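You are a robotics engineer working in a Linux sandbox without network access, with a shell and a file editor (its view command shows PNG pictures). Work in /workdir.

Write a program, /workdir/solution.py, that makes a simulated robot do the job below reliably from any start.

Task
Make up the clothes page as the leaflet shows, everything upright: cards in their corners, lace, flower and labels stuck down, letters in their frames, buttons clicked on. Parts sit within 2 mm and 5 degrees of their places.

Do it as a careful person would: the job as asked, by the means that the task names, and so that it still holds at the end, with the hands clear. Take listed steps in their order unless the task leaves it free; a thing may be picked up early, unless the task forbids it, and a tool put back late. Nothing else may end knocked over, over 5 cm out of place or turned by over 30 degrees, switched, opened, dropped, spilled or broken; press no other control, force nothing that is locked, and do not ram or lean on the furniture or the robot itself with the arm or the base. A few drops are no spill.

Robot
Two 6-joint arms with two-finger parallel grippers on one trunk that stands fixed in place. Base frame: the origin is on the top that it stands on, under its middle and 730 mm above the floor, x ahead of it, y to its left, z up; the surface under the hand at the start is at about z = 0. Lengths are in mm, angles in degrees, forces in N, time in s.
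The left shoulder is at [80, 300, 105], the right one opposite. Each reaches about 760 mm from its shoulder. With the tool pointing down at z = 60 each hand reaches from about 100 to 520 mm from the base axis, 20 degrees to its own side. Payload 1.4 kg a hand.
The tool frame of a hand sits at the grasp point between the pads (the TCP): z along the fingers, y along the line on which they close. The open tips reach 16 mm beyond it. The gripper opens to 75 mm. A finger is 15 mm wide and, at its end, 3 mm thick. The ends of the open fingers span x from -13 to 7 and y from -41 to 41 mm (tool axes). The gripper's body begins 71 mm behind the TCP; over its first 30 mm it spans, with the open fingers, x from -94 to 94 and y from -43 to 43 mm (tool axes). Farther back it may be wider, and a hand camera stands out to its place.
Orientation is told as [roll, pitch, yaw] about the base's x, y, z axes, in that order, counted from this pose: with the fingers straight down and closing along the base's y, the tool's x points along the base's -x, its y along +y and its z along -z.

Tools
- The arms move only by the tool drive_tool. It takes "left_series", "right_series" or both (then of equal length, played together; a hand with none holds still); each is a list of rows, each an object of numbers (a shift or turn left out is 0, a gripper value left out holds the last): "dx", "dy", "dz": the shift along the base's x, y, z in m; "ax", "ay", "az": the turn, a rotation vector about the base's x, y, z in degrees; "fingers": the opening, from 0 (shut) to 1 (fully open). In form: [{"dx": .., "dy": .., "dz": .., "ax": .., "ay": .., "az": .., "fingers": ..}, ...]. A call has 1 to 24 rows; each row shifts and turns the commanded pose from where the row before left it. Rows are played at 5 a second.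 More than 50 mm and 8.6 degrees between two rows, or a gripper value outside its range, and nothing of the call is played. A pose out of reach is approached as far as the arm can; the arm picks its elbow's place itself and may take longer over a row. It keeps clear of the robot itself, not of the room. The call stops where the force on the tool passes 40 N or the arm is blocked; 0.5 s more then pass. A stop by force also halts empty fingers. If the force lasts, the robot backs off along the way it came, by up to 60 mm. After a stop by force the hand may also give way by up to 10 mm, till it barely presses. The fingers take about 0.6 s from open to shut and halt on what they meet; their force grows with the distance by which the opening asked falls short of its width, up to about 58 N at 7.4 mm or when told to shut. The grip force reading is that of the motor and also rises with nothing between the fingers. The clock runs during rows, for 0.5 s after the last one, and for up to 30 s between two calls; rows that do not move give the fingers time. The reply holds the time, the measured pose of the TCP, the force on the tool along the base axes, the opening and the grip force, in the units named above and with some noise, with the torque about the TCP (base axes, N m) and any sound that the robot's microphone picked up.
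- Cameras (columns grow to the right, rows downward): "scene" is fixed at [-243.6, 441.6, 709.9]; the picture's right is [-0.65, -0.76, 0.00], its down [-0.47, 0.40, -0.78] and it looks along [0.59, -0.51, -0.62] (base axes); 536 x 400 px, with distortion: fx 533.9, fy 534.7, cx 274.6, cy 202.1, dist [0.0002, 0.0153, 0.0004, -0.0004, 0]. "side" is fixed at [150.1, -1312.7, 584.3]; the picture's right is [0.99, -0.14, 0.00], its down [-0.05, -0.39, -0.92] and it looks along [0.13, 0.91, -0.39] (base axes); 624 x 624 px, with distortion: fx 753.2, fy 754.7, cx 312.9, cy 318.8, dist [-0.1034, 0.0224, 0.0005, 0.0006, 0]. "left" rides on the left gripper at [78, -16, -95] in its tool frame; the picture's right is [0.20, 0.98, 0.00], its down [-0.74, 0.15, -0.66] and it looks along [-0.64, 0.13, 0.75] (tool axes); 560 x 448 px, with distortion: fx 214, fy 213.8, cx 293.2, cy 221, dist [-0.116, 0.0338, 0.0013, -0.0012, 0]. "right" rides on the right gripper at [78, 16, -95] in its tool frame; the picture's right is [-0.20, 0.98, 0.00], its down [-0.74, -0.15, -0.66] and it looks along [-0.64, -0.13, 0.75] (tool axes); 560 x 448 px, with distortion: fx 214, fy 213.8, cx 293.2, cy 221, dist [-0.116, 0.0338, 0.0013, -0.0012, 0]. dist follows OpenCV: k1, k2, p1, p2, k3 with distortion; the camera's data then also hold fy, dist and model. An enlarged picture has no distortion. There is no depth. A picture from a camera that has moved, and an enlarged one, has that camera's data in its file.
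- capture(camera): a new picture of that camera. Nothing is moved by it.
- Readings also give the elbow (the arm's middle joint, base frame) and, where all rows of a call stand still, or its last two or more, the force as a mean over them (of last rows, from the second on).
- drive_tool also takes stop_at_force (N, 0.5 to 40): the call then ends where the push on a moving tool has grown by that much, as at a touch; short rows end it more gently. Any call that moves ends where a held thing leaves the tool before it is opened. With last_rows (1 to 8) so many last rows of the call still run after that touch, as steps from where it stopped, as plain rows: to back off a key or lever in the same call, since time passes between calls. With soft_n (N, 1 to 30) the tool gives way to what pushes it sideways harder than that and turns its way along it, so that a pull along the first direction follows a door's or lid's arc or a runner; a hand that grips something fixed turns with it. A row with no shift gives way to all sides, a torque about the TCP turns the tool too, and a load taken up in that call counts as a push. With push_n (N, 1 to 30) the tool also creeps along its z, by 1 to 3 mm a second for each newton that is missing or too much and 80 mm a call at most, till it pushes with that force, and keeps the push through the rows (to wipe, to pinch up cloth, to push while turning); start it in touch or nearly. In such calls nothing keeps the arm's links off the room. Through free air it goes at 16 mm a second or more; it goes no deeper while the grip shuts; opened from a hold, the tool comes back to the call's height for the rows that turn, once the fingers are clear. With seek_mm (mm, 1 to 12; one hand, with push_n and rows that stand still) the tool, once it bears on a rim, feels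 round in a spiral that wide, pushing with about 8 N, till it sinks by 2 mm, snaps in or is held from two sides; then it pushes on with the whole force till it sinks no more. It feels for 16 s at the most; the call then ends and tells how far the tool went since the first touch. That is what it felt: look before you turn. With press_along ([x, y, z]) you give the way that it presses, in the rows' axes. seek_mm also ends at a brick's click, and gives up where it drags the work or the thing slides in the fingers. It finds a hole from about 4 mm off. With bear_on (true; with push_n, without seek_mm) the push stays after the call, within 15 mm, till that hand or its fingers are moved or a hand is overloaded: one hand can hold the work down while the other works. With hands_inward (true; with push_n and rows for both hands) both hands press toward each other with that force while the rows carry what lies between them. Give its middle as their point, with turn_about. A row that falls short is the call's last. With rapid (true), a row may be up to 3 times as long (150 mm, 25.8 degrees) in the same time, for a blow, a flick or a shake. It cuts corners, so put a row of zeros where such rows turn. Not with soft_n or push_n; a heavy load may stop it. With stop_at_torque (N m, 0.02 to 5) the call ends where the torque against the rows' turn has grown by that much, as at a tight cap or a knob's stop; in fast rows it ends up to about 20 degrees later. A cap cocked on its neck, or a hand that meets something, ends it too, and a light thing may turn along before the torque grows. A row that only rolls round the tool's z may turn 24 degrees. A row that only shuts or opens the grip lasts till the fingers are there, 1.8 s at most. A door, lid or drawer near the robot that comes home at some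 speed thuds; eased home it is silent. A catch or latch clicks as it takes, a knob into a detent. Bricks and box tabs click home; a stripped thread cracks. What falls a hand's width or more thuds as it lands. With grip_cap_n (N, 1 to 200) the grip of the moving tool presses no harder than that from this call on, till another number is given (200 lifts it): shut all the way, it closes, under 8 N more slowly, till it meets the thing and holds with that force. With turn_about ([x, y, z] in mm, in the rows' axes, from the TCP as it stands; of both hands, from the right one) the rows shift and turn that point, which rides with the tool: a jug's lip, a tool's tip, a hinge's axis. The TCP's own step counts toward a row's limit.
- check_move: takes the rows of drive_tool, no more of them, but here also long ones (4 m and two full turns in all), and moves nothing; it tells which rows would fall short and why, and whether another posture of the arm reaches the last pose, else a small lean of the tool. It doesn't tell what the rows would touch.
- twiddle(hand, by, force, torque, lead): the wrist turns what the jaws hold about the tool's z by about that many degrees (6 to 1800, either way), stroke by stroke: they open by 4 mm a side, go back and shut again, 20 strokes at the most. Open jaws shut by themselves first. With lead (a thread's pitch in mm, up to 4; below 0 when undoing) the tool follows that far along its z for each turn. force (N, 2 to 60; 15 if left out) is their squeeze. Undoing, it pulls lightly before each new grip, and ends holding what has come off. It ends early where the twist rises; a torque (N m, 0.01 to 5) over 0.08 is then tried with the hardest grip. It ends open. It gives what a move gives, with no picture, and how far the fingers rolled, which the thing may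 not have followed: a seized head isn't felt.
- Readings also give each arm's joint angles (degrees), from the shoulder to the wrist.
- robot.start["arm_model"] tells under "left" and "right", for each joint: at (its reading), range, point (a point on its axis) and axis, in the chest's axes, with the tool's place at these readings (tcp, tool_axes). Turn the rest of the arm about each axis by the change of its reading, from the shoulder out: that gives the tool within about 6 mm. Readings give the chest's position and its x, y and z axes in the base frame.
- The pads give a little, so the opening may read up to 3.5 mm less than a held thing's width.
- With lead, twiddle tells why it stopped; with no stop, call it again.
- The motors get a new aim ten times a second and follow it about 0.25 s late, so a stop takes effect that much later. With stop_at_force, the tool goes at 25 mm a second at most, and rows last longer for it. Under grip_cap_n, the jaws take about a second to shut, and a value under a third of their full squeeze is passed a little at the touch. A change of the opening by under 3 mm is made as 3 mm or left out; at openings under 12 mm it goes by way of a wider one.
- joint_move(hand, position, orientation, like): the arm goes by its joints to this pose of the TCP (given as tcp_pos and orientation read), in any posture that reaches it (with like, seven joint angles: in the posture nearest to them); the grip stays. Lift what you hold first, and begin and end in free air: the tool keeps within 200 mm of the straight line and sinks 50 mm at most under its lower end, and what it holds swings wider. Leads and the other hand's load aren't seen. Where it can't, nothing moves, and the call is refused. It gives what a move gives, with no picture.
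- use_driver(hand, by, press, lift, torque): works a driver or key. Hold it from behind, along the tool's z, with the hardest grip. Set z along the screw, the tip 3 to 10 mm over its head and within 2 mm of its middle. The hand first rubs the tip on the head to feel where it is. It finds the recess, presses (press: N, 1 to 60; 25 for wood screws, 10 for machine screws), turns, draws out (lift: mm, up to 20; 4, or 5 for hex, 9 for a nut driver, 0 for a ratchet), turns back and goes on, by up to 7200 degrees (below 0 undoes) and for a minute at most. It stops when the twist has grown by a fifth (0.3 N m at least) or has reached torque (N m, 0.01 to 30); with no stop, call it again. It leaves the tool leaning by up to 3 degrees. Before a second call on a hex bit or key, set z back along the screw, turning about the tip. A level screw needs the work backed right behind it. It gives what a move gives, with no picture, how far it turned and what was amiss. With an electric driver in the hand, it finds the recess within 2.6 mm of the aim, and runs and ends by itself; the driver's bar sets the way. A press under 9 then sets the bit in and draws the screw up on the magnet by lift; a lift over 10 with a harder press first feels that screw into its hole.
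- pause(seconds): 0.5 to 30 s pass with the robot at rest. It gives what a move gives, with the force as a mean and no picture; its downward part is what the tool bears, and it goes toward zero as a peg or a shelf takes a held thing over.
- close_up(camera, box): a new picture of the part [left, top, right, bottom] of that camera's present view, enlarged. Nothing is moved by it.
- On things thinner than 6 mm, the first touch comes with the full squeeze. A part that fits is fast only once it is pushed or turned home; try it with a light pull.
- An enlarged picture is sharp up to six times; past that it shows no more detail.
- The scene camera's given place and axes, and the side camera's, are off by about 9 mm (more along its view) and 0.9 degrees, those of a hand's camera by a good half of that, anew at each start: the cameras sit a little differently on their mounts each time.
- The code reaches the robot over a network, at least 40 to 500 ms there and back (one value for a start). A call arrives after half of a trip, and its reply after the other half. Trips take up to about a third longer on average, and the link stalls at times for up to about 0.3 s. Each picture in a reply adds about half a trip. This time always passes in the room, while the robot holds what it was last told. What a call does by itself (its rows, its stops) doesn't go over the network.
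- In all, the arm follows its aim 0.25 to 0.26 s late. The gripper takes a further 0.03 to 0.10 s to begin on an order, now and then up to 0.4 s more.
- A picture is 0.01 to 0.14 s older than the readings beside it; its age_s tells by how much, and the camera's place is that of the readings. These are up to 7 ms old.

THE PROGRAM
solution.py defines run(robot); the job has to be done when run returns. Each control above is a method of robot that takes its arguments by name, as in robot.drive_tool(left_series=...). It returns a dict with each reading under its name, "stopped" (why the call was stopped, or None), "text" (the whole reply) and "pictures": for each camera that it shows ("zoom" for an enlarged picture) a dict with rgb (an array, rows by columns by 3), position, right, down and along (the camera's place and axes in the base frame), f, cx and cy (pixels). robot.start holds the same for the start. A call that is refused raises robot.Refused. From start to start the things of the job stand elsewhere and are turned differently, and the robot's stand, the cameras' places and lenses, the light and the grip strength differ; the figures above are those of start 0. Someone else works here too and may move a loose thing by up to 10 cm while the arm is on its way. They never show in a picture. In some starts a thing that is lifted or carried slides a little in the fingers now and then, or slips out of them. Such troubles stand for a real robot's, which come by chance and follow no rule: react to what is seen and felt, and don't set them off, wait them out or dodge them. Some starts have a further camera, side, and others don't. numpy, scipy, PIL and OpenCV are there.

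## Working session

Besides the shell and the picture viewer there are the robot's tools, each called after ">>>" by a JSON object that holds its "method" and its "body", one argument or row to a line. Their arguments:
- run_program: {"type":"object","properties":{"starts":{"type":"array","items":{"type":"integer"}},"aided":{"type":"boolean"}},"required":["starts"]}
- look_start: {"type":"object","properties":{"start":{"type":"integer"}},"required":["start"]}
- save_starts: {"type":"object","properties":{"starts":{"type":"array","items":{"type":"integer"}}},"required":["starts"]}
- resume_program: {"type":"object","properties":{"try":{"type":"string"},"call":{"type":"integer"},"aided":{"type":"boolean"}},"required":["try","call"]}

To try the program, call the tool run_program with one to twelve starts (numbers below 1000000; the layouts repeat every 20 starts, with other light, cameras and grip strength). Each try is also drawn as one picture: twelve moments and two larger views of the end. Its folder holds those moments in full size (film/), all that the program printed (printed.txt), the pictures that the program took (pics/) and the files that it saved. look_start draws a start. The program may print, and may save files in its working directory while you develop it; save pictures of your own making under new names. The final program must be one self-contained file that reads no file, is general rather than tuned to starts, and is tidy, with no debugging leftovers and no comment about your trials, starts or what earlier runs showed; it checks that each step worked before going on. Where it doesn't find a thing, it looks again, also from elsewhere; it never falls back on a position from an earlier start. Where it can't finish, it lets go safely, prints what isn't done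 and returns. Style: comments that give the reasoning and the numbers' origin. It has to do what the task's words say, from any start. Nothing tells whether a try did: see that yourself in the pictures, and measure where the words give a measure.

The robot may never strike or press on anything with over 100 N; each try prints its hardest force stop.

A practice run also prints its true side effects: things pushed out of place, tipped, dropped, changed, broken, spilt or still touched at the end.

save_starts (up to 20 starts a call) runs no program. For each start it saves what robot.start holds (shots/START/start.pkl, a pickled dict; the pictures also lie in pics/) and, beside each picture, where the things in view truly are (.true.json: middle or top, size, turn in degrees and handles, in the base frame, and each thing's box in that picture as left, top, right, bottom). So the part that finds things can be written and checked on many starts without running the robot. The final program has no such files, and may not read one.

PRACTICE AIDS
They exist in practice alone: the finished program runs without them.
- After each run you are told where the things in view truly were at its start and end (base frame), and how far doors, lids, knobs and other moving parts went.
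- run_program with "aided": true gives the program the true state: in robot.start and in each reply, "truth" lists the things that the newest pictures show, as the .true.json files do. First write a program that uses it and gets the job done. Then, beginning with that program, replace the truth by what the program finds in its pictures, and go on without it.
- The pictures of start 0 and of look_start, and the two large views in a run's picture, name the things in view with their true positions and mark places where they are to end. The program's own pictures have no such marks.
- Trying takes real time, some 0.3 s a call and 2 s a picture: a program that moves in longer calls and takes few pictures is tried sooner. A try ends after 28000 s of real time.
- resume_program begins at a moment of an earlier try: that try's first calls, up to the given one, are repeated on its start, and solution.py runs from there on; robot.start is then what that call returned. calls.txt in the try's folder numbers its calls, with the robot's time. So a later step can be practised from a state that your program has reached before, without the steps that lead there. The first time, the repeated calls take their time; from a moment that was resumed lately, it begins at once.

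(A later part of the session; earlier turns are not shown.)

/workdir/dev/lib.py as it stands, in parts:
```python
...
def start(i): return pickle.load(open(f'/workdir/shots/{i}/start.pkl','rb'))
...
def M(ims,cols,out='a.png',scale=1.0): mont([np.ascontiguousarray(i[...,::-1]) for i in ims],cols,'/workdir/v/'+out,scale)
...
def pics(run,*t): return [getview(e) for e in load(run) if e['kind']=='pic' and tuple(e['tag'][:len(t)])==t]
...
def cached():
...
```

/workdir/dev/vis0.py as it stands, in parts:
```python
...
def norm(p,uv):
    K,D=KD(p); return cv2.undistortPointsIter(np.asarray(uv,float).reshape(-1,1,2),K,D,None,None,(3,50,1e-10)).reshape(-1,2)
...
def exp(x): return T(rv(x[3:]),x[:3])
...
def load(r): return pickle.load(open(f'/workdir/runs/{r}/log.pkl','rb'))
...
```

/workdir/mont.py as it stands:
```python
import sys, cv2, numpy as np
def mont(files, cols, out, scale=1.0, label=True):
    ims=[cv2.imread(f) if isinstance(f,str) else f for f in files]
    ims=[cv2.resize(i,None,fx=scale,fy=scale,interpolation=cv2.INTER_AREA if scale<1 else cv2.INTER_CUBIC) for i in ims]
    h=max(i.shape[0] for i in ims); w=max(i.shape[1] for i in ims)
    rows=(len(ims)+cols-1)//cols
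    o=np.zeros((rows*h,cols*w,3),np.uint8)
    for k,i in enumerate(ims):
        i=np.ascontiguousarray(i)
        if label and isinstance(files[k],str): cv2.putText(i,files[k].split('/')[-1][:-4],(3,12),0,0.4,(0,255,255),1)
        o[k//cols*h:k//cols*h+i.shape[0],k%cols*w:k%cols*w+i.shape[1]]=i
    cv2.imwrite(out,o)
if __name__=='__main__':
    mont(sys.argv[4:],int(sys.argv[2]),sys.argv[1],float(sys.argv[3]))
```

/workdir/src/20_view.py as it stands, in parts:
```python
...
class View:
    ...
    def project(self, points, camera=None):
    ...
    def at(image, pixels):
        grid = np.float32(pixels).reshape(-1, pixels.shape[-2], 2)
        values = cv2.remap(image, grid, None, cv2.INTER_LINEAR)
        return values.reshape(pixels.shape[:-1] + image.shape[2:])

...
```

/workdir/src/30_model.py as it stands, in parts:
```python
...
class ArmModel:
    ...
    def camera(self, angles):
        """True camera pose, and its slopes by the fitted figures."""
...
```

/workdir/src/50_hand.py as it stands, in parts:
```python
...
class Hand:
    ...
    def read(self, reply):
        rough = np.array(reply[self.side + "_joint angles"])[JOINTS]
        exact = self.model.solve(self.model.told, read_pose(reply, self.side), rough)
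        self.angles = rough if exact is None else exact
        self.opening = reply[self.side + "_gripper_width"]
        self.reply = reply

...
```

View /workdir/v/a.png

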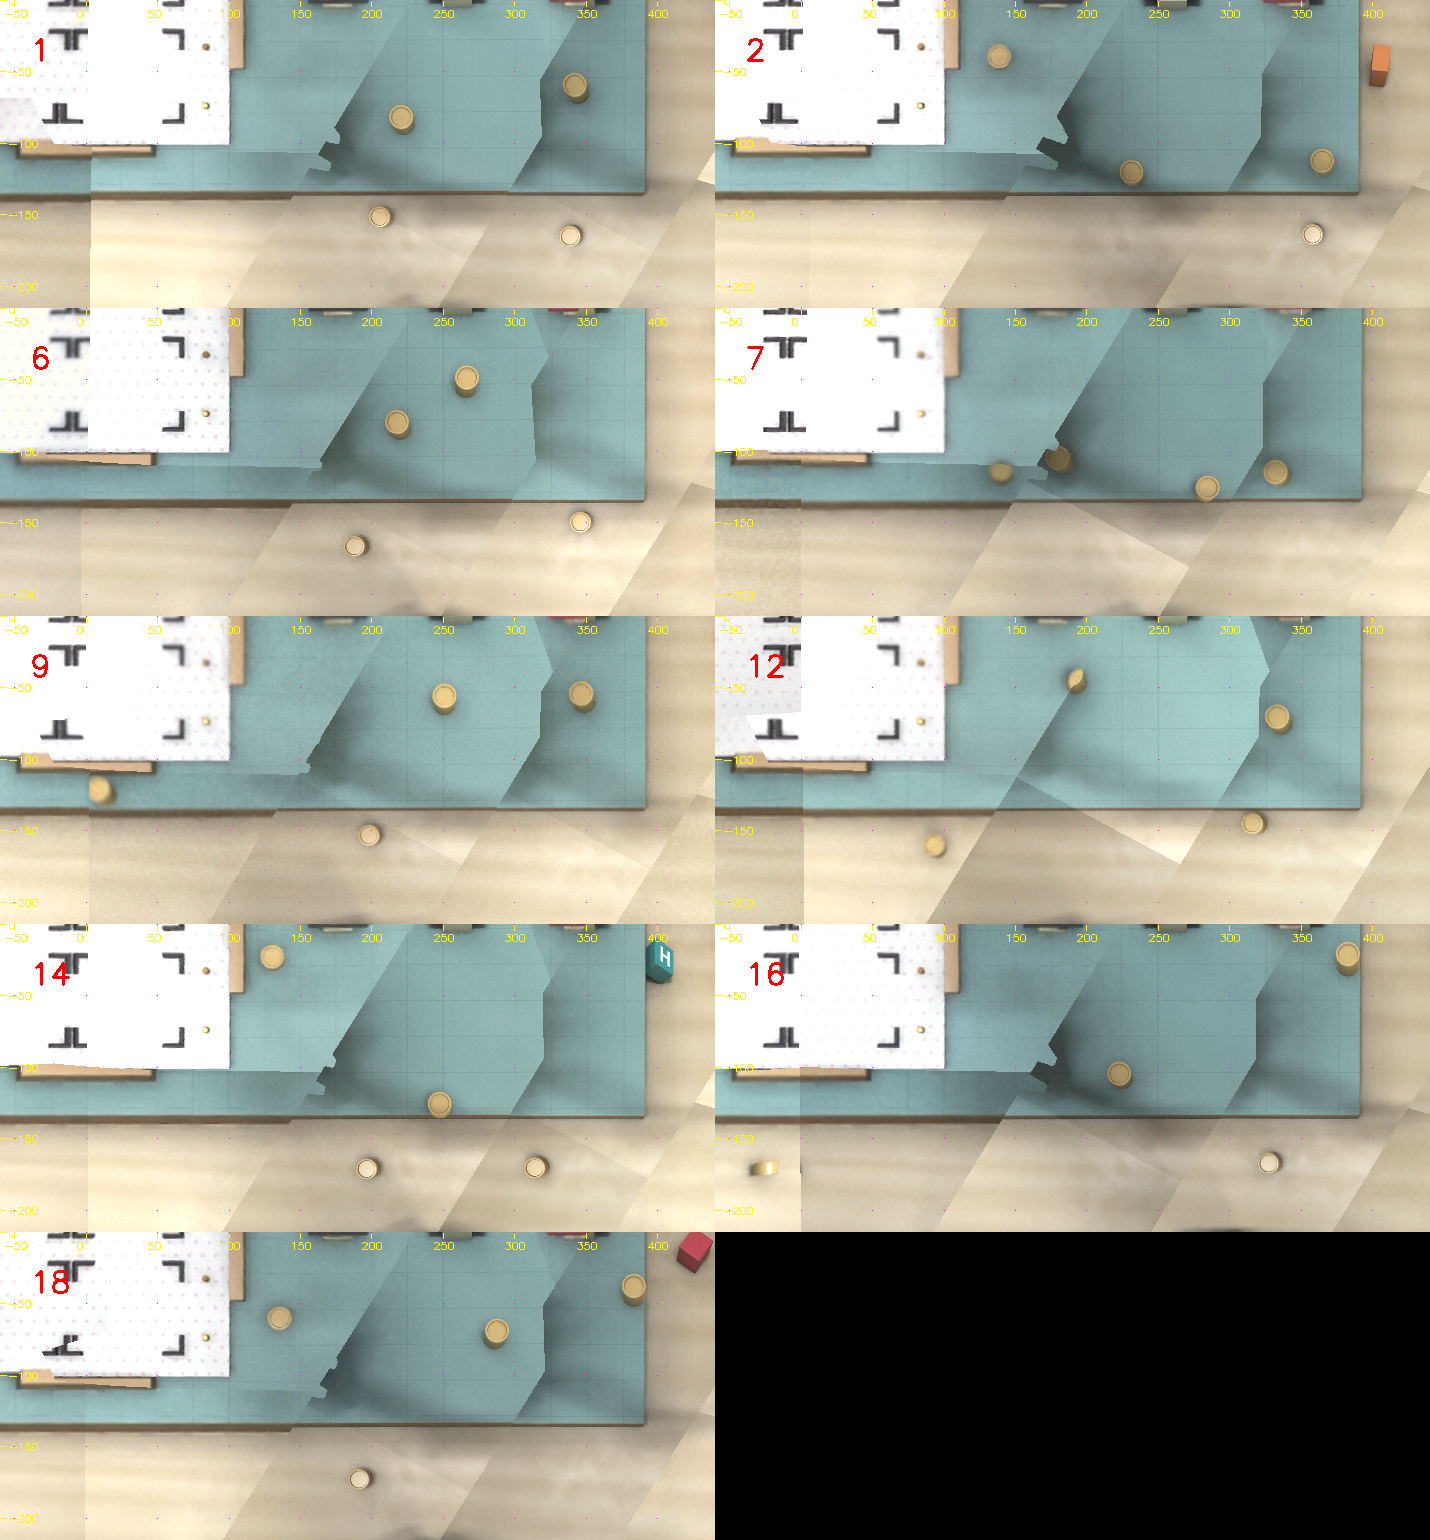

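```bash
cd /workdir; cat > dev/buttons.py <<'E'
BUT={1:[(221,-84),(342,-61),(206,-152),(339,-165)],2:[(139,-40),(231,-121),(365,-113),(359,-164)],6:[(218,-82),(266,-52),(189,-167),(346,-150)],7:[(140,-115),(182,-106),(285,-126),(332,-115)],
9:[(10,-122),(251,-59),(346,-57),(199,-153)],12:[(193,-45),(334,-72),(94,-161),(317,-146)],14:[(130,-24),(247,-127),(198,-171),(315,-171)],16:[(223,-106),(383,-25),(328,-168),(-25,-171)],18:[(136,-61),(287,-71),(383,-41),(192,-173)]}
E
cat > /tmp/a.py <<'E'
exec(open('/workdir/dev/lib.py').read()); from buttons import BUT
ims=[]
for s,V,T in cached():
    for b in BUT[s]:
        if b[1]>-110: continue
        p=np.array([[*b,-5.]]); c=[]
        for v in V:
            if v.e['tag'][0] not in('buttons',): continue
            px=v.project(p)
            if v.at(v.clear,px)[0]: c.append((v.focal[0]/norm(p-v.camera[:3,3]),v,px[0]))
        for w,v,px in sorted(c,key=lambda t:-t[0])[:2]:
            k=200/(34*w); i=cv2.warpAffine(v.rgb,np.array([[k,0,100-k*px[0]],[0,k,100-k*px[1]]]),(200,200),flags=cv2.INTER_CUBIC)
            i=np.uint8(np.clip(i/v.white*240,0,255)); cv2.putText(i,f'{s} {b}',(2,12),0,.45,(0,0,255),1); ims.append(i)
M(ims,7)
E
timeout 300 python /tmp/a.py
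```

```text
(no output)
```

View /workdir/v/a.png

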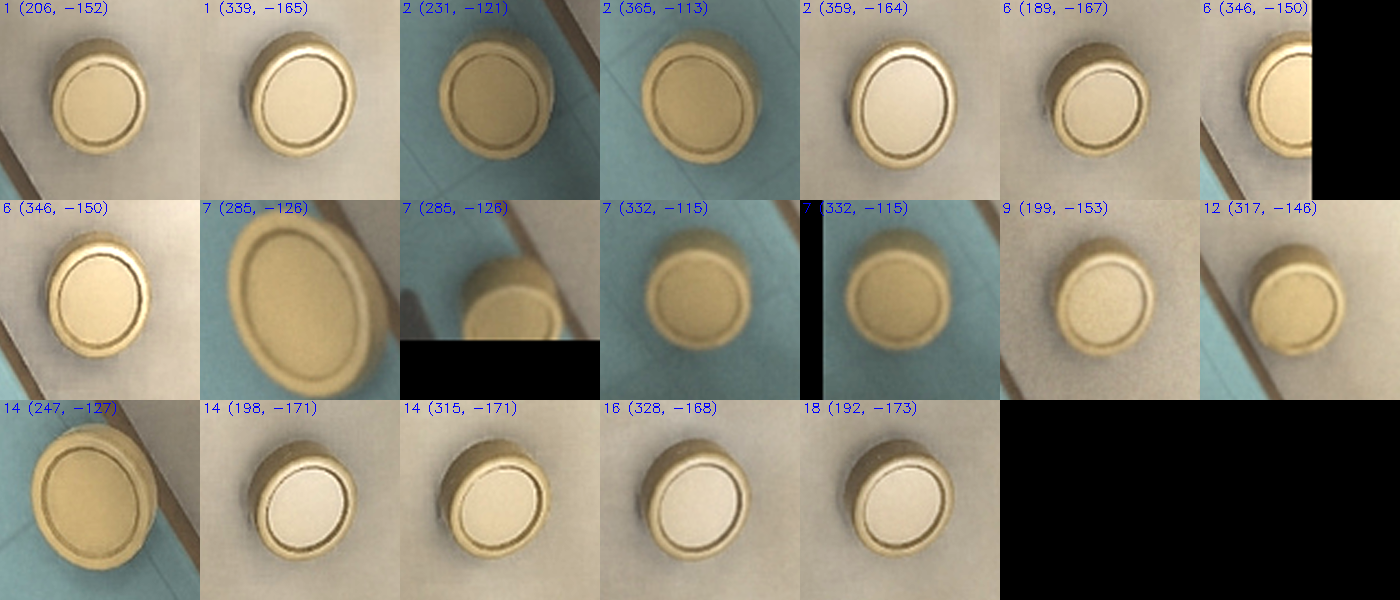

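```bash
cd /workdir; cp /tmp/faces.pkl /tmp/v10.pkl dev/; cat > /tmp/a.py <<'E'
exec(open('/workdir/dev/lib.py').read())
F=pickle.load(open('/tmp/faces.pkl','rb'))
print(type(F),{k:(np.shape(v),np.min(v),np.max(v)) for k,v in F.items()})
ims=[]
for k,v in F.items():
    v=np.array(v); v=v if v.ndim==3 else np.median(v,axis=0)
    if v.max()<5: v=np.exp(v)*255
    v=np.uint8(np.clip(v,0,255)); s=360/v.shape[1]; v=cv2.resize(v,None,fx=s,fy=s,interpolation=cv2.INTER_CUBIC)
    o=np.zeros((360,360,3),np.uint8); o[:v.shape[0]]=v[:360]
    if v.shape[0]==360 and len(ims)>8:
        for t in range(-8,9,2): o[180+20*t,::4]=0; o[::4,180+20*t]=0
    ims.append(o)
M(ims,4)
E
timeout 300 python /tmp/a.py
```

```text
<class 'dict'> {'letter E': ((17, 201, 201, 3), np.float32(-1.8551813), np.float32(0.3131072)), 'black label': ((18, 76, 211, 3), np.float32(-1.8028092), np.float32(0.13353144)), 'grey label': ((13, 76, 211, 3), np.float32(-1.5736706), np.float32(0.0025940835)), 'red label': ((18, 76, 211, 3), np.float32(-1.4014232), np.float32(0.21357414)), 'letter O': ((15, 201, 201, 3), np.float32(-2.2829492), np.float32(0.09335554)), 'letter H': ((12, 201, 201, 3), np.float32(-1.6482112), np.float32(0.19750477)), 'letter S': ((11, 201, 201, 3), np.float32(-1.2629154), np.float32(0.29155058)), 'letter T': ((16, 201, 201, 3), np.float32(-1.5789787), np.float32(0.22254276)), 'lace': ((15, 111, 381, 3), np.float32(-1.6936677), np.float32(0.25717857)), 'floral card': ((13, 296, 391, 3), np.float32(-1.7125101), np.float32(0.23870811)), 'brands card': ((15, 296, 391, 3), np.float32(-1.5250206), np.float32(0.24256162)), 'outfit card': ((6, 296, 391, 3), np.float32(-1.9939963), np.float32(0.11995928)), 'style card': ((5, 296, 391, 3), np.float32(-1.6569402), np.float32(0.191975)), 'letter C':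 ((7, 201, 201, 3), np.float32(-1.5026876), np.float32(0.3411708)), 'letter L': ((11, 201, 201, 3), np.float32(-1.9262375), np.float32(0.113728814))}
```

View /workdir/v/a.png

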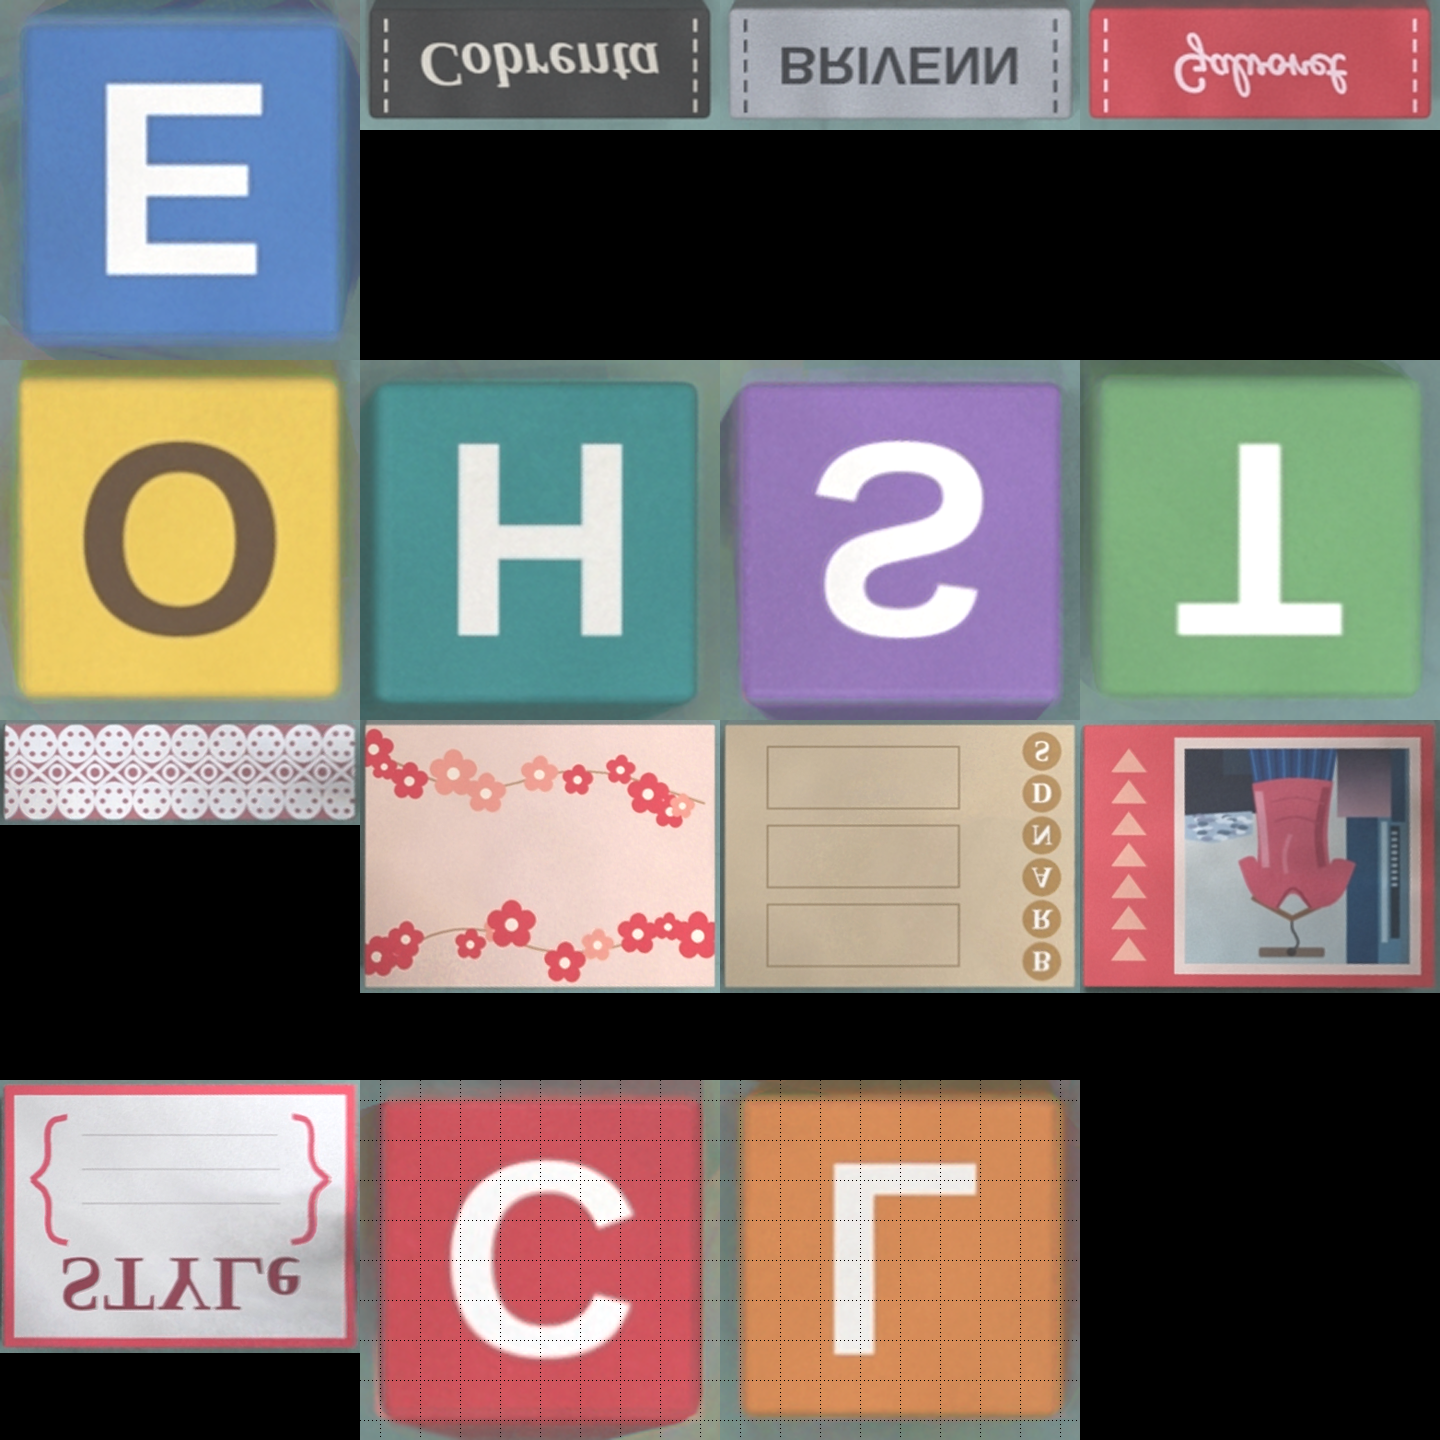

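```bash
cd /workdir; cat > /tmp/a.py <<'E'
exec(open('/workdir/dev/lib.py').read())
F=pickle.load(open('/tmp/faces.pkl','rb'))
def ecc(a,b):
    W=np.eye(2,3,dtype=np.float32); c,W=cv2.findTransformECC(a,b,W,cv2.MOTION_AFFINE,(3,100,1e-7),None,5); return c,W
for L in 'CLOTHES':
    A=np.exp(np.array(F['letter '+L])).mean(-1)[:,25:-25,25:-25].astype(np.float32); m=np.median(A,0)
    B=np.array([cv2.warpAffine(a,ecc(m,a)[1],a.shape,flags=cv2.INTER_CUBIC|cv2.WARP_INVERSE_MAP,borderMode=cv2.BORDER_REPLICATE) for a in A]); B=(B-B.mean((1,2),keepdims=True))/B.std((1,2),keepdims=True)
    if L in 'OHS':
        out=[]
        for k,a in enumerate(A):
            t=np.delete(B,k,0).mean(0); out.append((1-ecc(t,np.ascontiguousarray(a[::-1,::-1]))[0])/(1-ecc(t,a)[0]))
        print(L,np.array(out))
    t=B.mean(0)*(-1 if L=='O' else 1); lo,hi=np.percentile(t,[20,95]); big=cv2.resize(t,None,fx=10,fy=10,interpolation=cv2.INTER_CUBIC)
    cs,_=cv2.findContours(np.uint8(big>(lo+hi)/2),cv2.RETR_LIST,cv2.CHAIN_APPROX_NONE)
    for c in cs:
        p=(cv2.approxPolyDP(c,14 if L in 'LTHE' else 11,True)[:,0]-754.5)/100
        print(L,len(p),' '.join(f'{x:.2f},{y:.2f}' if L in 'LTHE' else f'{x*10:.0f},{y*10:.0f}' for x,y in p), (c[:,0].min(0)-754.5)/100,(c[:,0].max(0)-754.5)/100)
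E
timeout 300 python /tmp/a.py
cat > /tmp/b.py <<'E'
exec(open('/workdir/dev/lib.py').read())
ims=[]
for s,V,T in cached():
    for v in V:
        t=v.e['tag']
        if t[0] in('near','far') and 'flower' in T[t[1]]['name']: ims.append(cv2.resize(np.uint8(np.clip(v.rgb/v.white*300,0,255)),(280,224)))
for run in ('009_start0','009_start3'):
  for n in ('flower','lace','grey'):
    for v in pics(run,n):
        if v.e['tag'][1] in('hover','shut','over','near','done'): ims.append(cv2.resize(np.uint8(np.clip(v.rgb*1.5,0,255)),(280,224))); cv2.putText(ims[-1],f"{v.e['tag'][1]} {v.dots}",(2,14),0,.5,(255,255,0),1)
M(ims,5)
E
timeout 300 python /tmp/b.py
```

```text
C 34 20,-54 -1,-55 -20,-51 -36,-41 -46,-25 -50,-2 -47,22 -42,33 -36,41 -20,51 -1,55 24,52 40,43 50,28 49,24 32,19 25,29 19,34 9,37 -0,37 -15,32 -24,20 -27,5 -26,-12 -21,-26 -13,-34 -1,-38 14,-37 24,-31 33,-18 52,-25 48,-34 39,-44 29,-51 [-4.96 -5.57] [5.17 5.46]
L 8 4.17,-5.34 -3.67,-5.29 -3.62,5.24 -1.65,5.28 -1.45,5.09 -1.42,-3.58 4.08,-3.65 4.24,-3.81 [-3.69 -5.38] [4.25 5.28]
O [ 4.86  8.08  0.47 10.82  1.68  1.    0.52  3.7   9.3   0.81  0.95  2.01  4.45  0.23  1.12]
O 16 -3,-38 10,-37 20,-31 27,-22 31,-5 30,12 25,25 17,33 3,37 -11,36 -22,29 -29,18 -31,4 -30,-14 -24,-27 -15,-35 [-3.15 -3.79] [3.1  3.71]
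O 22 -13,-54 -24,-51 -33,-46 -42,-38 -48,-29 -54,-6 -54,7 -51,21 -42,37 -26,49 -6,54 8,54 19,52 29,48 38,41 49,26 52,14 54,1 51,-20 43,-36 29,-48 12,-54 [-5.37 -5.49] [5.36 5.41]
T 9 1.05,-5.29 -0.88,-5.34 -1.12,-5.17 -1.18,3.46 -4.50,3.60 -4.49,5.26 4.54,5.20 4.47,3.58 1.11,3.40 [-4.58 -5.36] [4.57 5.29]
H [15.29  4.2   1.44  2.19 20.08 11.23  1.1   2.59  7.87  3.89 17.35 16.11]
H 13 -4.46,-5.33 -4.50,5.28 -2.33,5.26 -2.25,1.10 2.31,1.12 2.40,5.29 4.51,5.29 4.57,-5.29 2.37,-5.28 2.27,-0.82 -2.10,-0.81 -2.29,-0.92 -2.31,-5.29 [-4.55 -5.37] [4.59 5.33]
E 14 4.47,-5.33 -4.08,-5.29 -4.00,5.26 4.25,5.20 4.11,3.54 -1.83,3.48 -1.80,0.93 3.67,0.90 3.79,-0.69 3.63,-0.83 -1.77,-0.83 -1.89,-3.38 -1.71,-3.63 4.46,-3.62 [-4.09 -5.37] [4.57 5.29]
S [46.57 27.96 66.24 23.37 14.96  4.41  7.51  4.05  9.66  5.58  6.04]
S 43 25,-52 4,-55 -20,-53 -34,-47 -44,-35 -47,-27 -46,-25 -25,-22 -22,-30 -18,-34 -6,-38 14,-37 21,-33 24,-27 24,-20 19,-14 10,-10 -24,-2 -32,3 -38,9 -42,19 -41,34 -36,43 -27,50 -6,55 17,53 32,48 41,37 43,28 22,25 15,35 3,39 -13,37 -17,34 -20,29 -19,21 -14,16 29,4 37,-1 43,-8 46,-19 44,-36 37,-45 [-4.67 -5.51] [4.62 5.47]
```

View /workdir/v/a.png

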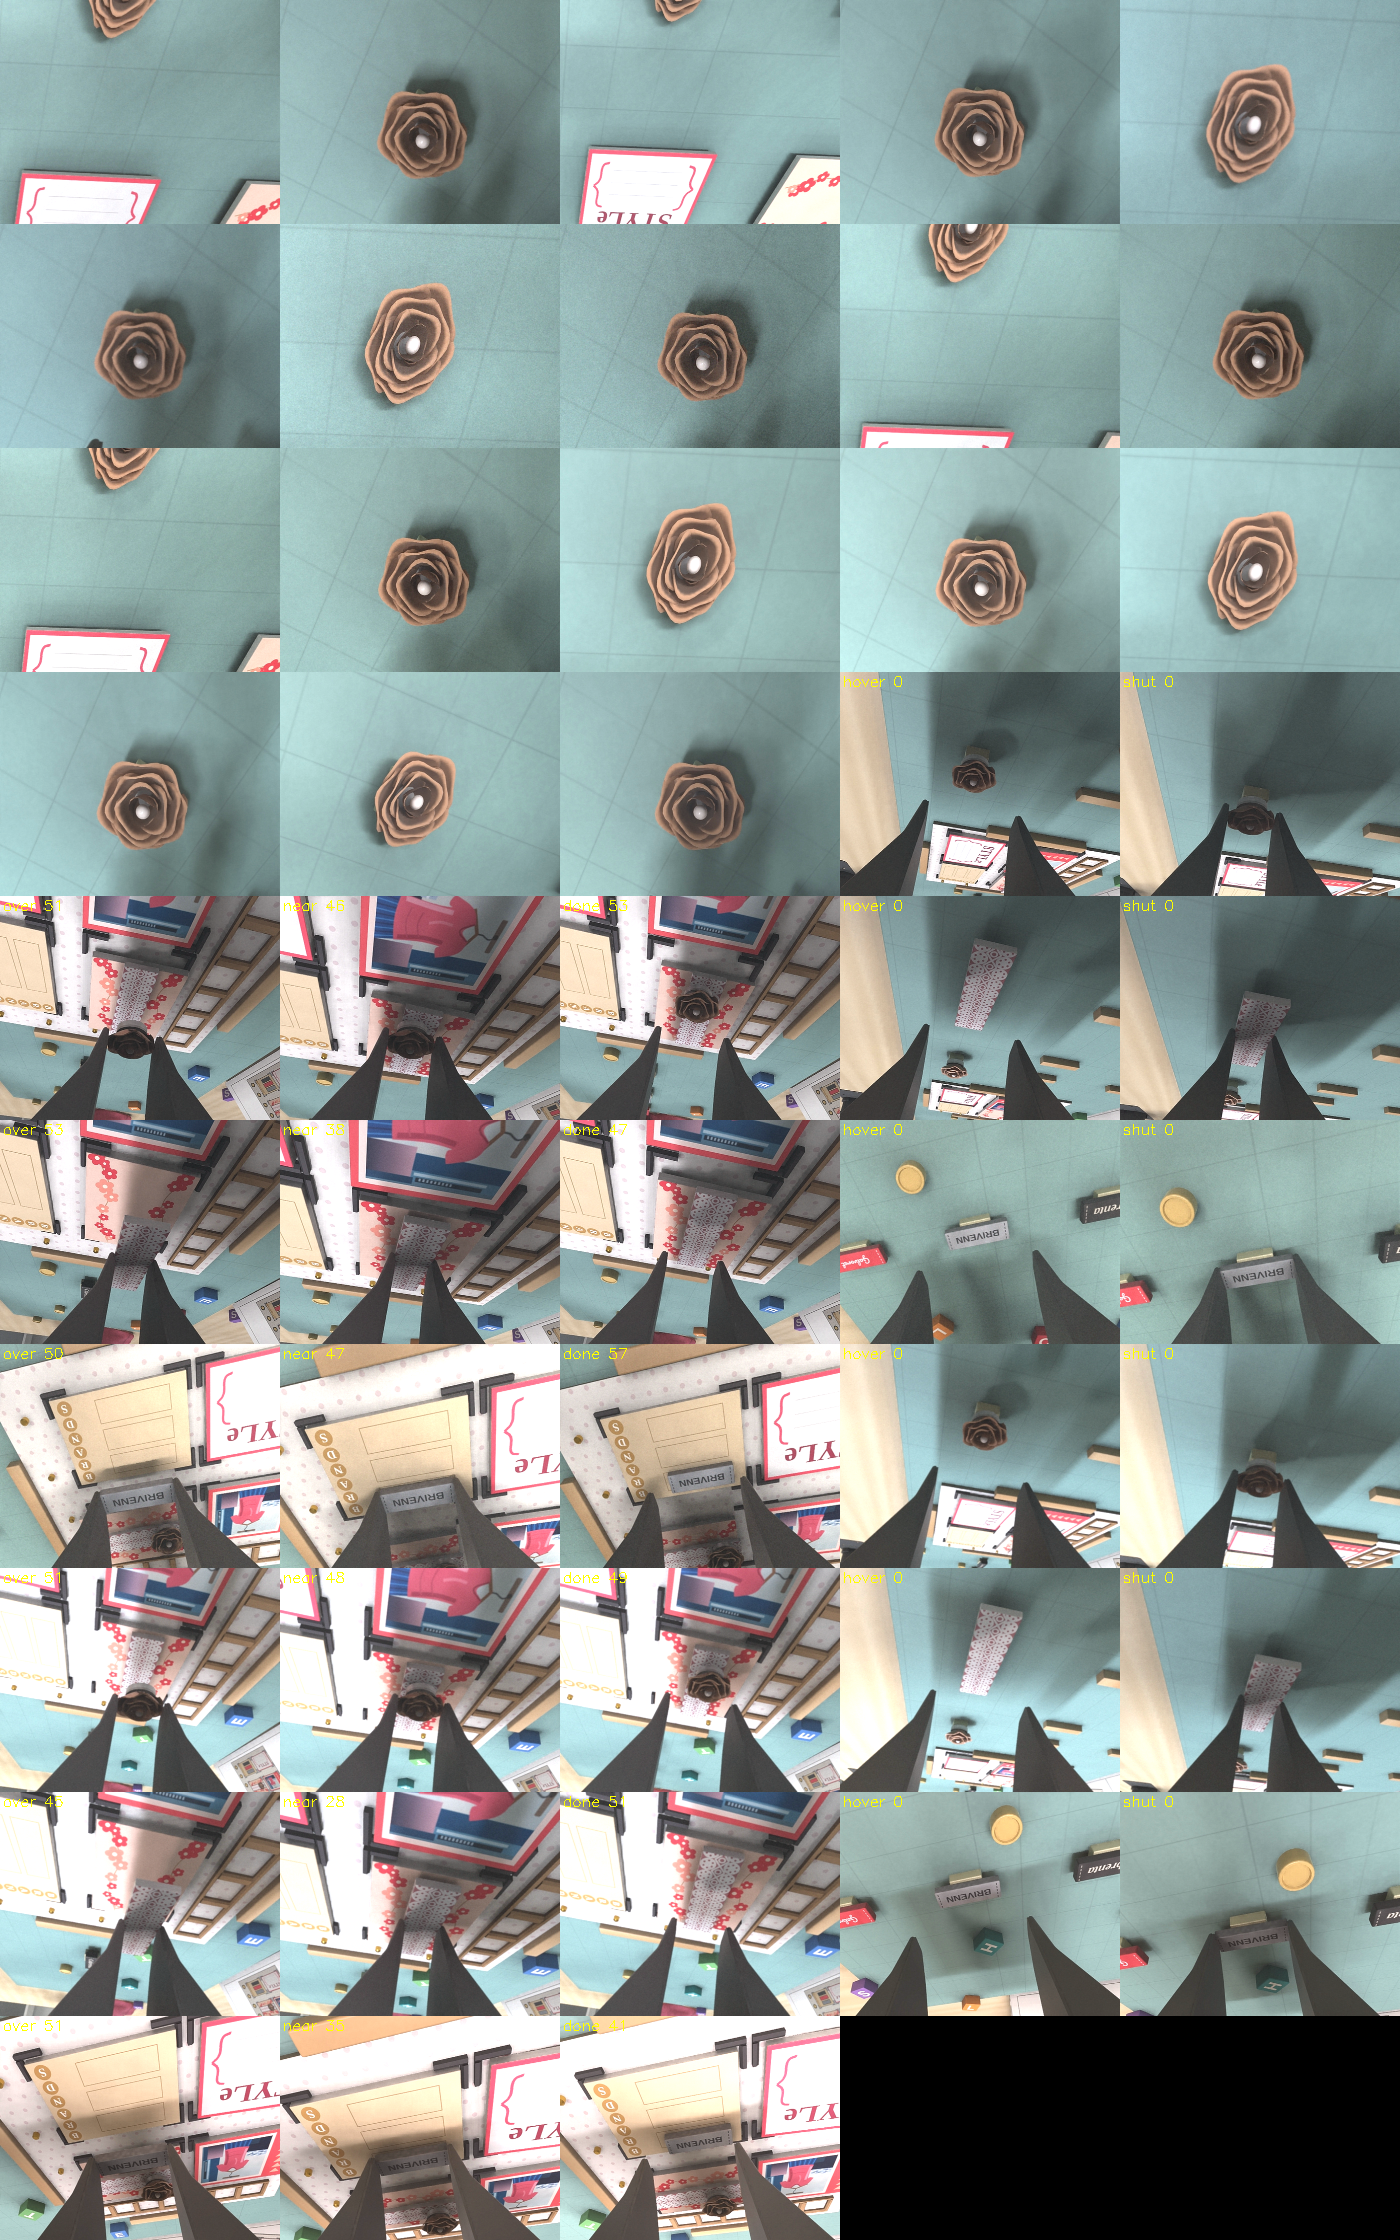

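```bash
cd /workdir; sed -n '/^STIFFNESS\|^BACK\|^RAMP/p;/def settle/,/def calibrate/p' runs/009_start0/solution.py | head -70; cat runs/009_start0/printed.txt | cut -c1-400; python - <<'E'
exec(open('/workdir/dev/lib.py').read())
L=load('009_start0'); m=[e for e in L if e['kind']=='move']; print(m[60]['reply']['text'])
for r in sorted(glob.glob('runs/*/log.pkl')):
    try: L=pickle.load(open(r,'rb'))
    except Exception as e: continue
    for e in L:
        if e.get('kind')=='move' and e.get('reply',{}).get('stopped'): print(r,e.get('tag'),e['reply']['stopped'])
for s in range(0,20,2): S=start(s); print(s,S['pictures']['scene']['position'],S['pictures']['left']['f'],S['pictures']['left']['cx'],S['pictures']['left']['cy'],S['pictures']['left']['rgb'].shape,S['left_tcp_pos'],S['right_tcp_pos'])
E
```

```text
STIFFNESS = np.array([80, 80, 80, 10, 10, 10]) * 1000 * DEGREE ** 2
    def settle(self, goal, opening=None):
        angles = self.model.solve(self.model.hand, goal, self.angles)
        slopes = self.model.hand(angles)[1]
        back = np.array([1.1, -1.7, -1.3, 0, 0, 1.5])
        back[3:5] = -np.linalg.solve(slopes[:2, 3:5], slopes[:2] @ back)
        self.drive([angles - self.droop + back * f for f in (1, 1, 0.7, 0.45, 0.25, 0.1, 0, 0, 0)], opening)
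        self.droop += 0.75 * (self.angles - angles)

    def press(self, base, force, rows=3):
        slopes = self.model.hand(self.angles)[1]
        goal = base - force * slopes[2] / STIFFNESS
        self.drive(list(np.linspace(self.aim, goal, rows + 1)[1:]) + [goal] * 3)
        return self.reply[self.side + "_mean force"][2]

    def grip(self, opening, force=None):
        self.drive([self.aim] * (5 if force else 1), opening, **({"grip_cap_n": force} if force else {}))

    def calibrate(self):
solution.py:398: RuntimeWarning: invalid value encountered in divide
  shoulder = np.angle(span / (upper + fore * np.exp(1j * elbow)))
{'clothing label', 'letter tile', 'outfit card', 'brands card', 'style card', 'lace trim', 'peach flower', 'floral card'} 0
outfit w 56.2 12.4 56.2 [''] touch [-1.04 -1.43  3.37] | F 6.4 1.9
floral w 56.2 12.6 56.2 [''] touch [ 0.41 -1.11 -0.31] | F 7.1 -1.6
style w 56.6 13.1 56.6 [''] touch [-1.29 -1.14  1.2 ] | F 6.7 -1.5
brands w 56.2 13.4 56.2 [''] touch [ 0.72 -0.34 -0.92] | F 7.5 -2.0
lace w 19.0 14.0 19.0 [''] touch [-0.53 -1.29  0.05] | F 1.3 -0.1 pull -0.5 12.5 | F 10.0 0.4 pull -0.6 9.3
flower w 25.8 11.3 25.8 [''] touch [-0.78 -0.86  1.7 ] | F 2.0 1.2 pull -0.7 11.2 | F 8.7 -2.7 pull -0.5 5.6
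grey w 39.1 22.1 39.1 [''] touch [-0.2  -1.89  0.68] | F 2.4 -0.1 pull -0.5 4.7 | F 6.0 -0.4 pull -0.6 2.1 | F 7.7 -0.8 pull -0.4 1.3 | F 12.2 -1.6 pull -0.5 3.5
red w 39.1 22.0 39.1 [''] touch [-1.09 -1.97 -0.55] | F 11.9 -2.7 pull -0.8 8.1
black w 39.1 22.0 39.1 [''] touch [-1.52  0.2   4.21] | F 15.8 1.1 pull -0.8 16.1
t: 150.1
left_tcp_pos: [350.9, 268.0, 75.1]
left_orientation: [3.3, -26.5, -94.0]
left_force: [-0.8, -0.1, -0.2]
left_mean force: [-0.01, -0.38, -0.6]
left_moment: [-0.02, -0.03, 0.06]
left_gripper_width: 56.2
left_gripper_force: 13.3
left_joint angles: [-0.7, 3.3, 0.0, 112.2, 63.1, 63.3, -93.6]
left_elbow: [94.9, 300.1, 369.0]
right_tcp_pos: [244.2, -483.4, 146.6]
right_orientation: [-1.7, -3.4, -45.5]
right_force: [-0.3, 0.2, 0.8]
right_mean force: [0.31, -0.35, 0.04]
right_moment: [0.01, 0.04, -0.01]
right_gripper_width: 74.5
right_gripper_force: 0.0
right_joint angles: [-44.0, 4.0, 0.0, 95.1, 77.6, 91.7, 1.4]
right_elbow: [88.2, -327.0, 367.9]
left joints allow a turn about the tool's z of: [20.0, -220.0]
chest position: [-0.1, 0.1, 104.9]
chest axes: [[1.0, 0.0, 0.0], [0.0, 1.0, 0.0], [0.0, 0.0, 1.0]]
0 [-243.6  441.6  709.9] 214.0 293.2 221.0 (448, 560, 3) [396.8, 295.7, 115.0] [397.2, -295.2, 123.3]
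2 [ 218.5 -873.3  537.8] 214.0 293.2 221.0 (448, 560, 3) [397.0, 295.5, 127.3] [396.4, -295.2, 124.3]
4 [ 115.8 -817.8 1179.6] 214.0 293.2 221.0 (448, 560, 3) [396.8, 295.2, 120.9] [397.7, -295.4, 124.1]
6 [  113.5 -1017.5   381.2] 214.0 293.2 221.0 (448, 560, 3) [397.5, 295.4, 106.9] [397.1, -295.3, 124.2]
8 [ 219.3 -843.2  618.3] 214.0 293.2 221.0 (448, 560, 3) [397.2, 295.4, 120.6] [396.3, -296.0, 124.4]
10 [-394.7 -961.8  803. ] 214.0 293.2 221.0 (448, 560, 3) [396.4, 295.8, 120.9] [396.2, -296.0, 124.3]
12 [-75.7 -18.7 632.9] 214.0 293.2 221.0 (448, 560, 3) [398.0, 295.0, 120.8] [225.9, -507.2, 123.2]
14 [-127.6 -790.2  614.3] 214.0 293.2 221.0 (448, 560, 3) [397.3, 295.4, 123.3] [396.5, -295.8, 124.5]
16 [-218.   439.2  797.4] 214.0 293.2 221.0 (448, 560, 3) [394.7, 295.6, 120.7] [396.7, -296.1, 124.3]
18 [  84.3 -951.6  423.1] 214.0 293.2 221.0 (448, 560, 3) [396.6, 295.4, 121.3] [397.6, -295.5, 124.1]
```

```bash
cd /workdir; python - <<'E'
exec(open('/workdir/dev/lib.py').read())
for run in ('009_start0',):
    L=load(run); last={}
    for e in L:
        if e['kind']!='move': continue
        d=e['aim']-last.get(e['side'],e['aim']); last[e['side']]=e['aim']
        if e['side']=='left' and e['tag'][0] in('cal','floral','style'): print(str(e['tag'])[:24].ljust(24),e['aim'].round(0),e['q']-e['aim'],np.sign(d.round(2)).astype(int),e['reply'].get('left_mean force'))
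E
```

```text
('cal',)                 [46. 26. 71. 83. 90. 31.] [-0.53 -0.15  0.1  -0.02 -0.31 -0.63] [ 1  1 -1  1  0  1] [-1.6, 0.97, -0.94]
('cal',)                 [54. 35. 62. 79. 92. 51.] [-0.35 -0.95  1.2  -0.15 -0.32 -0.51] [ 1  1 -1 -1  1  1] [-1.0, 1.4, -0.78]
('cal',)                 [48. 25. 77. 64. 83. -3.] [ 0.2   0.92 -0.58  0.52  0.47  0.07] [-1 -1  1 -1 -1 -1] [1.02, -1.44, 0.61]
('cal',)                 [ 46.  19.  89.  49.  72. -48.] [ 0.22  0.79 -0.31  0.07  0.47  0.66] [-1 -1  1 -1 -1 -1] [0.8, -0.85, 0.53]
('cal',)                 [ 56.  28.  77.  62.  93. -82.] [-0.14 -0.6   0.56 -0.36 -0.37  0.54] [ 1  1 -1  1  1 -1] [-0.69, 1.4, -0.24]
('cal',)                 [ 59.  42.  58.  83.  97. -33.] [-0.14 -0.49  0.14  0.11 -0.29 -0.34] [ 1  1 -1  1  1  1] [-0.72, 2.02, -0.89]
('cal',)                 [ 62.  22.  88.  43. 109.  14.] [-0.28  0.83 -0.53  0.58 -0.5  -0.38] [ 1 -1  1 -1  1  1] [0.41, -1.09, 0.04]
('cal',)                 [50. 24. 85. 57. 87. 88.] [ 0.17 -0.65  0.49 -0.21  0.38 -0.59] [-1  1 -1  1 -1  1] [-0.65, 0.83, -0.28]
('cal',)                 [ 60.  35.  65.  84. 111. 113.] [-0.36 -0.72  0.69 -0.4  -0.28 -0.38] [ 1  1 -1  1  1  1] [-0.88, 1.7, -0.71]
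('cal',)                 [ 60.  32.  75.  54. 113.  55.] [-0.13  1.01 -0.75  0.6  -0.34  0.31] [-1 -1  1 -1  1 -1] [0.64, -2.09, 0.07]
('cal',)                 [55. 43. 58. 74. 92. 53.] [ 0.27 -0.66  0.14 -0.02  0.46  0.25] [-1  1 -1  1 -1 -1] [-1.35, 1.96, -0.24]
('floral', 'hover')      [ -1.   2. 110.  66.  63. -94.] [ 0.28  0.62 -0.63 -0.05  0.77  0.44] [-1 -1  1  1 -1 -1] [0.85, 0.5, 0.46]
('floral', 'hover')      [ -1.   3. 114.  61.  63. -94.] [ 0.26 -0.04 -0.7   0.59  0.67  0.47] [ 1  1  1 -1  0  1] [0.26, -0.33, 0.08]
('floral', 'at')         [ -1.   4. 118.  56.  63. -94.] [ 0.17 -0.45 -0.61  0.43  0.5   0.17] [ 1  1  1 -1  0  1] [0.05, -0.01, 0.44]
('floral', 'at')         [ -1.   5. 119.  54.  63. -94.] [ 0.24 -0.35 -0.73  0.5   0.77  0.3 ] [ 1  1  1 -1  1  1] [-0.25, -0.36, 0.33]
('floral', 'shut')       [ -1.   5. 119.  54.  63. -94.] [ 0.13 -0.21 -0.31  0.07  0.57  0.25] [0 0 0 0 0 0] [-0.02, -0.11, 0.66]
('floral', 'lift')       [ -1.   2. 112.  63.  63. -94.] [ 0.17  0.93  0.25 -0.2   0.51  0.27] [-1 -1 -1  1 -1 -1] [-0.01, -0.38, -0.6]
('floral', 'over')       [ 52.  36.  70.  48.  74. -37.] [-0.11 -0.7   0.06  0.75 -0.18 -0.18] [ 1  1 -1 -1  1  1] [-1.04, 1.64, -0.79]
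('floral', 'near')       [ 52.  36.  75.  42.  74. -37.] [ 0.24 -0.8  -0.35  0.39  0.51  0.31] [ 1  1  1 -1  1  1] [0.37, -0.5, 0.5]
('floral', 'near')       [ 52.  36.  75.  41.  74. -37.] [ 0.16 -0.84 -0.49  0.58  0.52  0.36] [ 0  1  1 -1  1 -1] [-0.27, 0.03, 0.29]
('floral', 'near')       [ 52.  36.  75.  41.  74. -37.] [ 0.28 -0.71 -0.31  0.29  0.57  0.28] [ 1  1  1 -1  1 -1] [-0.63, 0.62, -0.03]
('floral', 'near')       [ 52.  36.  75.  41.  74. -37.] [ 0.21 -0.65 -0.38  0.34  0.4   0.28] [-1 -1 -1  1 -1  1] [-0.21, -0.21, 0.32]
('floral', 'touch')      [ 52.  37.  75.  41.  74. -37.] [ 0.23 -0.79 -0.12  0.12  0.42  0.3 ] [0 1 0 0 0 0] [-0.59, 0.7, -0.13]
('floral', 'touch')      [ 52.  37.  75.  41.  74. -37.] [ 0.23 -1.07 -0.05  0.05  0.48  0.26] [0 1 0 0 0 0] [-0.34, 1.08, 0.4]
('floral', 'touch')      [ 52.  37.  75.  41.  74. -37.] [ 0.16 -1.16 -0.16 -0.09  0.27  0.29] [0 1 0 0 0 0] [-1.7, 1.13, 1.11]
('floral', 'touch')      [ 52.  38.  75.  41.  74. -37.] [ 0.18 -1.5  -0.17 -0.1   0.28  0.31] [0 1 0 0 0 0] [-1.11, 0.46, 3.19]
('floral', 'press', 5)   [ 52.  39.  76.  43.  75. -37.] [ 0.21 -3.07 -1.25 -1.83 -0.58  0.31] [ 1  1  1  1  1 -1] [-0.53, -0.26, 7.12]
('floral', 'press', 5)   [ 52.  38.  75.  41.  74. -37.] [ 0.23 -1.49 -0.18 -0.06  0.22  0.33] [-1 -1 -1 -1 -1  1] [-1.39, 1.34, 3.04]
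('floral', 'open')       [ 52.  38.  75.  41.  74. -37.] [ 0.21 -1.52 -0.16  0.04 -0.04  0.39] [0 0 0 0 0 0] [-1.34, 1.07, 2.14]
('floral', 'done')       [ 52.  36.  69.  48.  74. -37.] [ 0.12  0.2   1.   -0.79 -0.12  0.28] [-1 -1 -1  1  0 -1] [-0.2, 0.17, -0.38]
('style', 'hover')       [ 38.  17.  92.  67.  91. -55.] [ 0.01  1.09 -0.72 -0.51 -0.63 -0.  ] [-1 -1  1  1  1 -1] [0.66, -0.82, 0.21]
('style', 'hover')       [ 38.  17.  96.  62.  91. -55.] [ 0.    0.5  -0.96  0.31 -0.49 -0.01] [ 1  1  1 -1  0  1] [0.11, -0.52, 0.25]
('style', 'at')          [ 38.  18. 100.  58.  91. -55.] [ 0.15 -0.59 -0.58  0.44  0.45  0.29] [ 1  1  1 -1  0  1] [0.11, 0.33, 0.75]
('style', 'at')          [ 38.  19. 102.  56.  91. -55.] [ 0.19 -0.9  -0.28  0.24  0.71  0.28] [ 1  1  1 -1  0  1] [-0.26, -0.35, 0.59]
('style', 'shut')        [ 38.  19. 102.  56.  91. -55.] [-0.01 -0.54 -0.13  0.18  0.12  0.01] [0 0 0 0 0 0] [-0.4, 0.15, 0.4]
('style', 'lift')        [ 38.  17.  94.  65.  91. -55.] [ 0.01  0.45  0.91 -0.41  0.16  0.08] [-1 -1 -1  1 -1 -1] [0.0, 0.19, -0.39]
('style', 'over')        [ 61.  32.  74.  69.  91. -32.] [-0.02 -0.73  0.61 -0.24 -0.05 -0.08] [ 1  1 -1  1  1  1] [-1.28, 1.51, -0.75]
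('style', 'near')        [ 61.  32.  80.  64.  92. -32.] [ 0.23 -0.66 -0.38  0.46  0.68  0.52] [ 1 -1  1 -1  1  1] [-0.27, 0.4, 0.31]
('style', 'near')        [ 61.  32.  80.  63.  92. -32.] [ 0.14 -0.68 -0.21  0.45  0.61  0.28] [-1  1  1 -1 -1 -1] [-0.33, 0.65, 0.1]
('style', 'near')        [ 61.  32.  80.  63.  92. -32.] [ 0.16 -0.53 -0.5   0.4   0.35  0.05] [ 1 -1 -1 -1  1  1] [-0.62, 0.54, 0.05]
('style', 'near')        [ 61.  32.  81.  63.  92. -32.] [ 0.23 -0.48 -0.42  0.34  0.51  0.28] [ 0 -1  1  1  1  1] [-0.6, 0.47, -0.19]
('style', 'touch')       [ 61.  33.  81.  63.  92. -32.] [ 0.18 -0.84  0.01  0.    0.53  0.33] [0 1 0 0 0 0] [0.4, 0.46, 0.05]
('style', 'touch')       [ 61.  33.  81.  63.  92. -32.] [ 0.13 -1.14  0.08 -0.07  0.41  0.28] [0 1 0 0 0 0] [-0.8, 0.8, 1.14]
('style', 'touch')       [ 61.  34.  81.  63.  92. -32.] [ 0.11 -1.62  0.11 -0.18  0.35  0.26] [0 1 0 0 0 0] [-0.36, -0.42, 2.03]
('style', 'press', 5)    [ 61.  35.  81.  62.  91. -32.] [-0.01 -2.49 -0.79  0.86  0.54  0.17] [ 1  1  1 -1 -1  1] [-0.1, 0.91, 6.71]
('style', 'press', 5)    [ 61.  34.  81.  63.  92. -32.] [-0.02 -1.1  -0.4   0.22  0.02  0.13] [-1 -1 -1  1  1 -1] [-0.39, 0.84, 1.1]
('style', 'open')        [ 61.  34.  81.  63.  92. -32.] [ 0.08 -1.11 -0.43  0.14  0.06  0.24] [0 0 0 0 0 0] [-0.06, 0.04, 0.83]
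('style', 'done')        [ 61.  32.  74.  69.  91. -32.] [ 0.09  0.43  0.57 -0.02  0.46  0.32] [-1 -1 -1  1 -1 -1] [-0.48, 0.49, -0.55]
```

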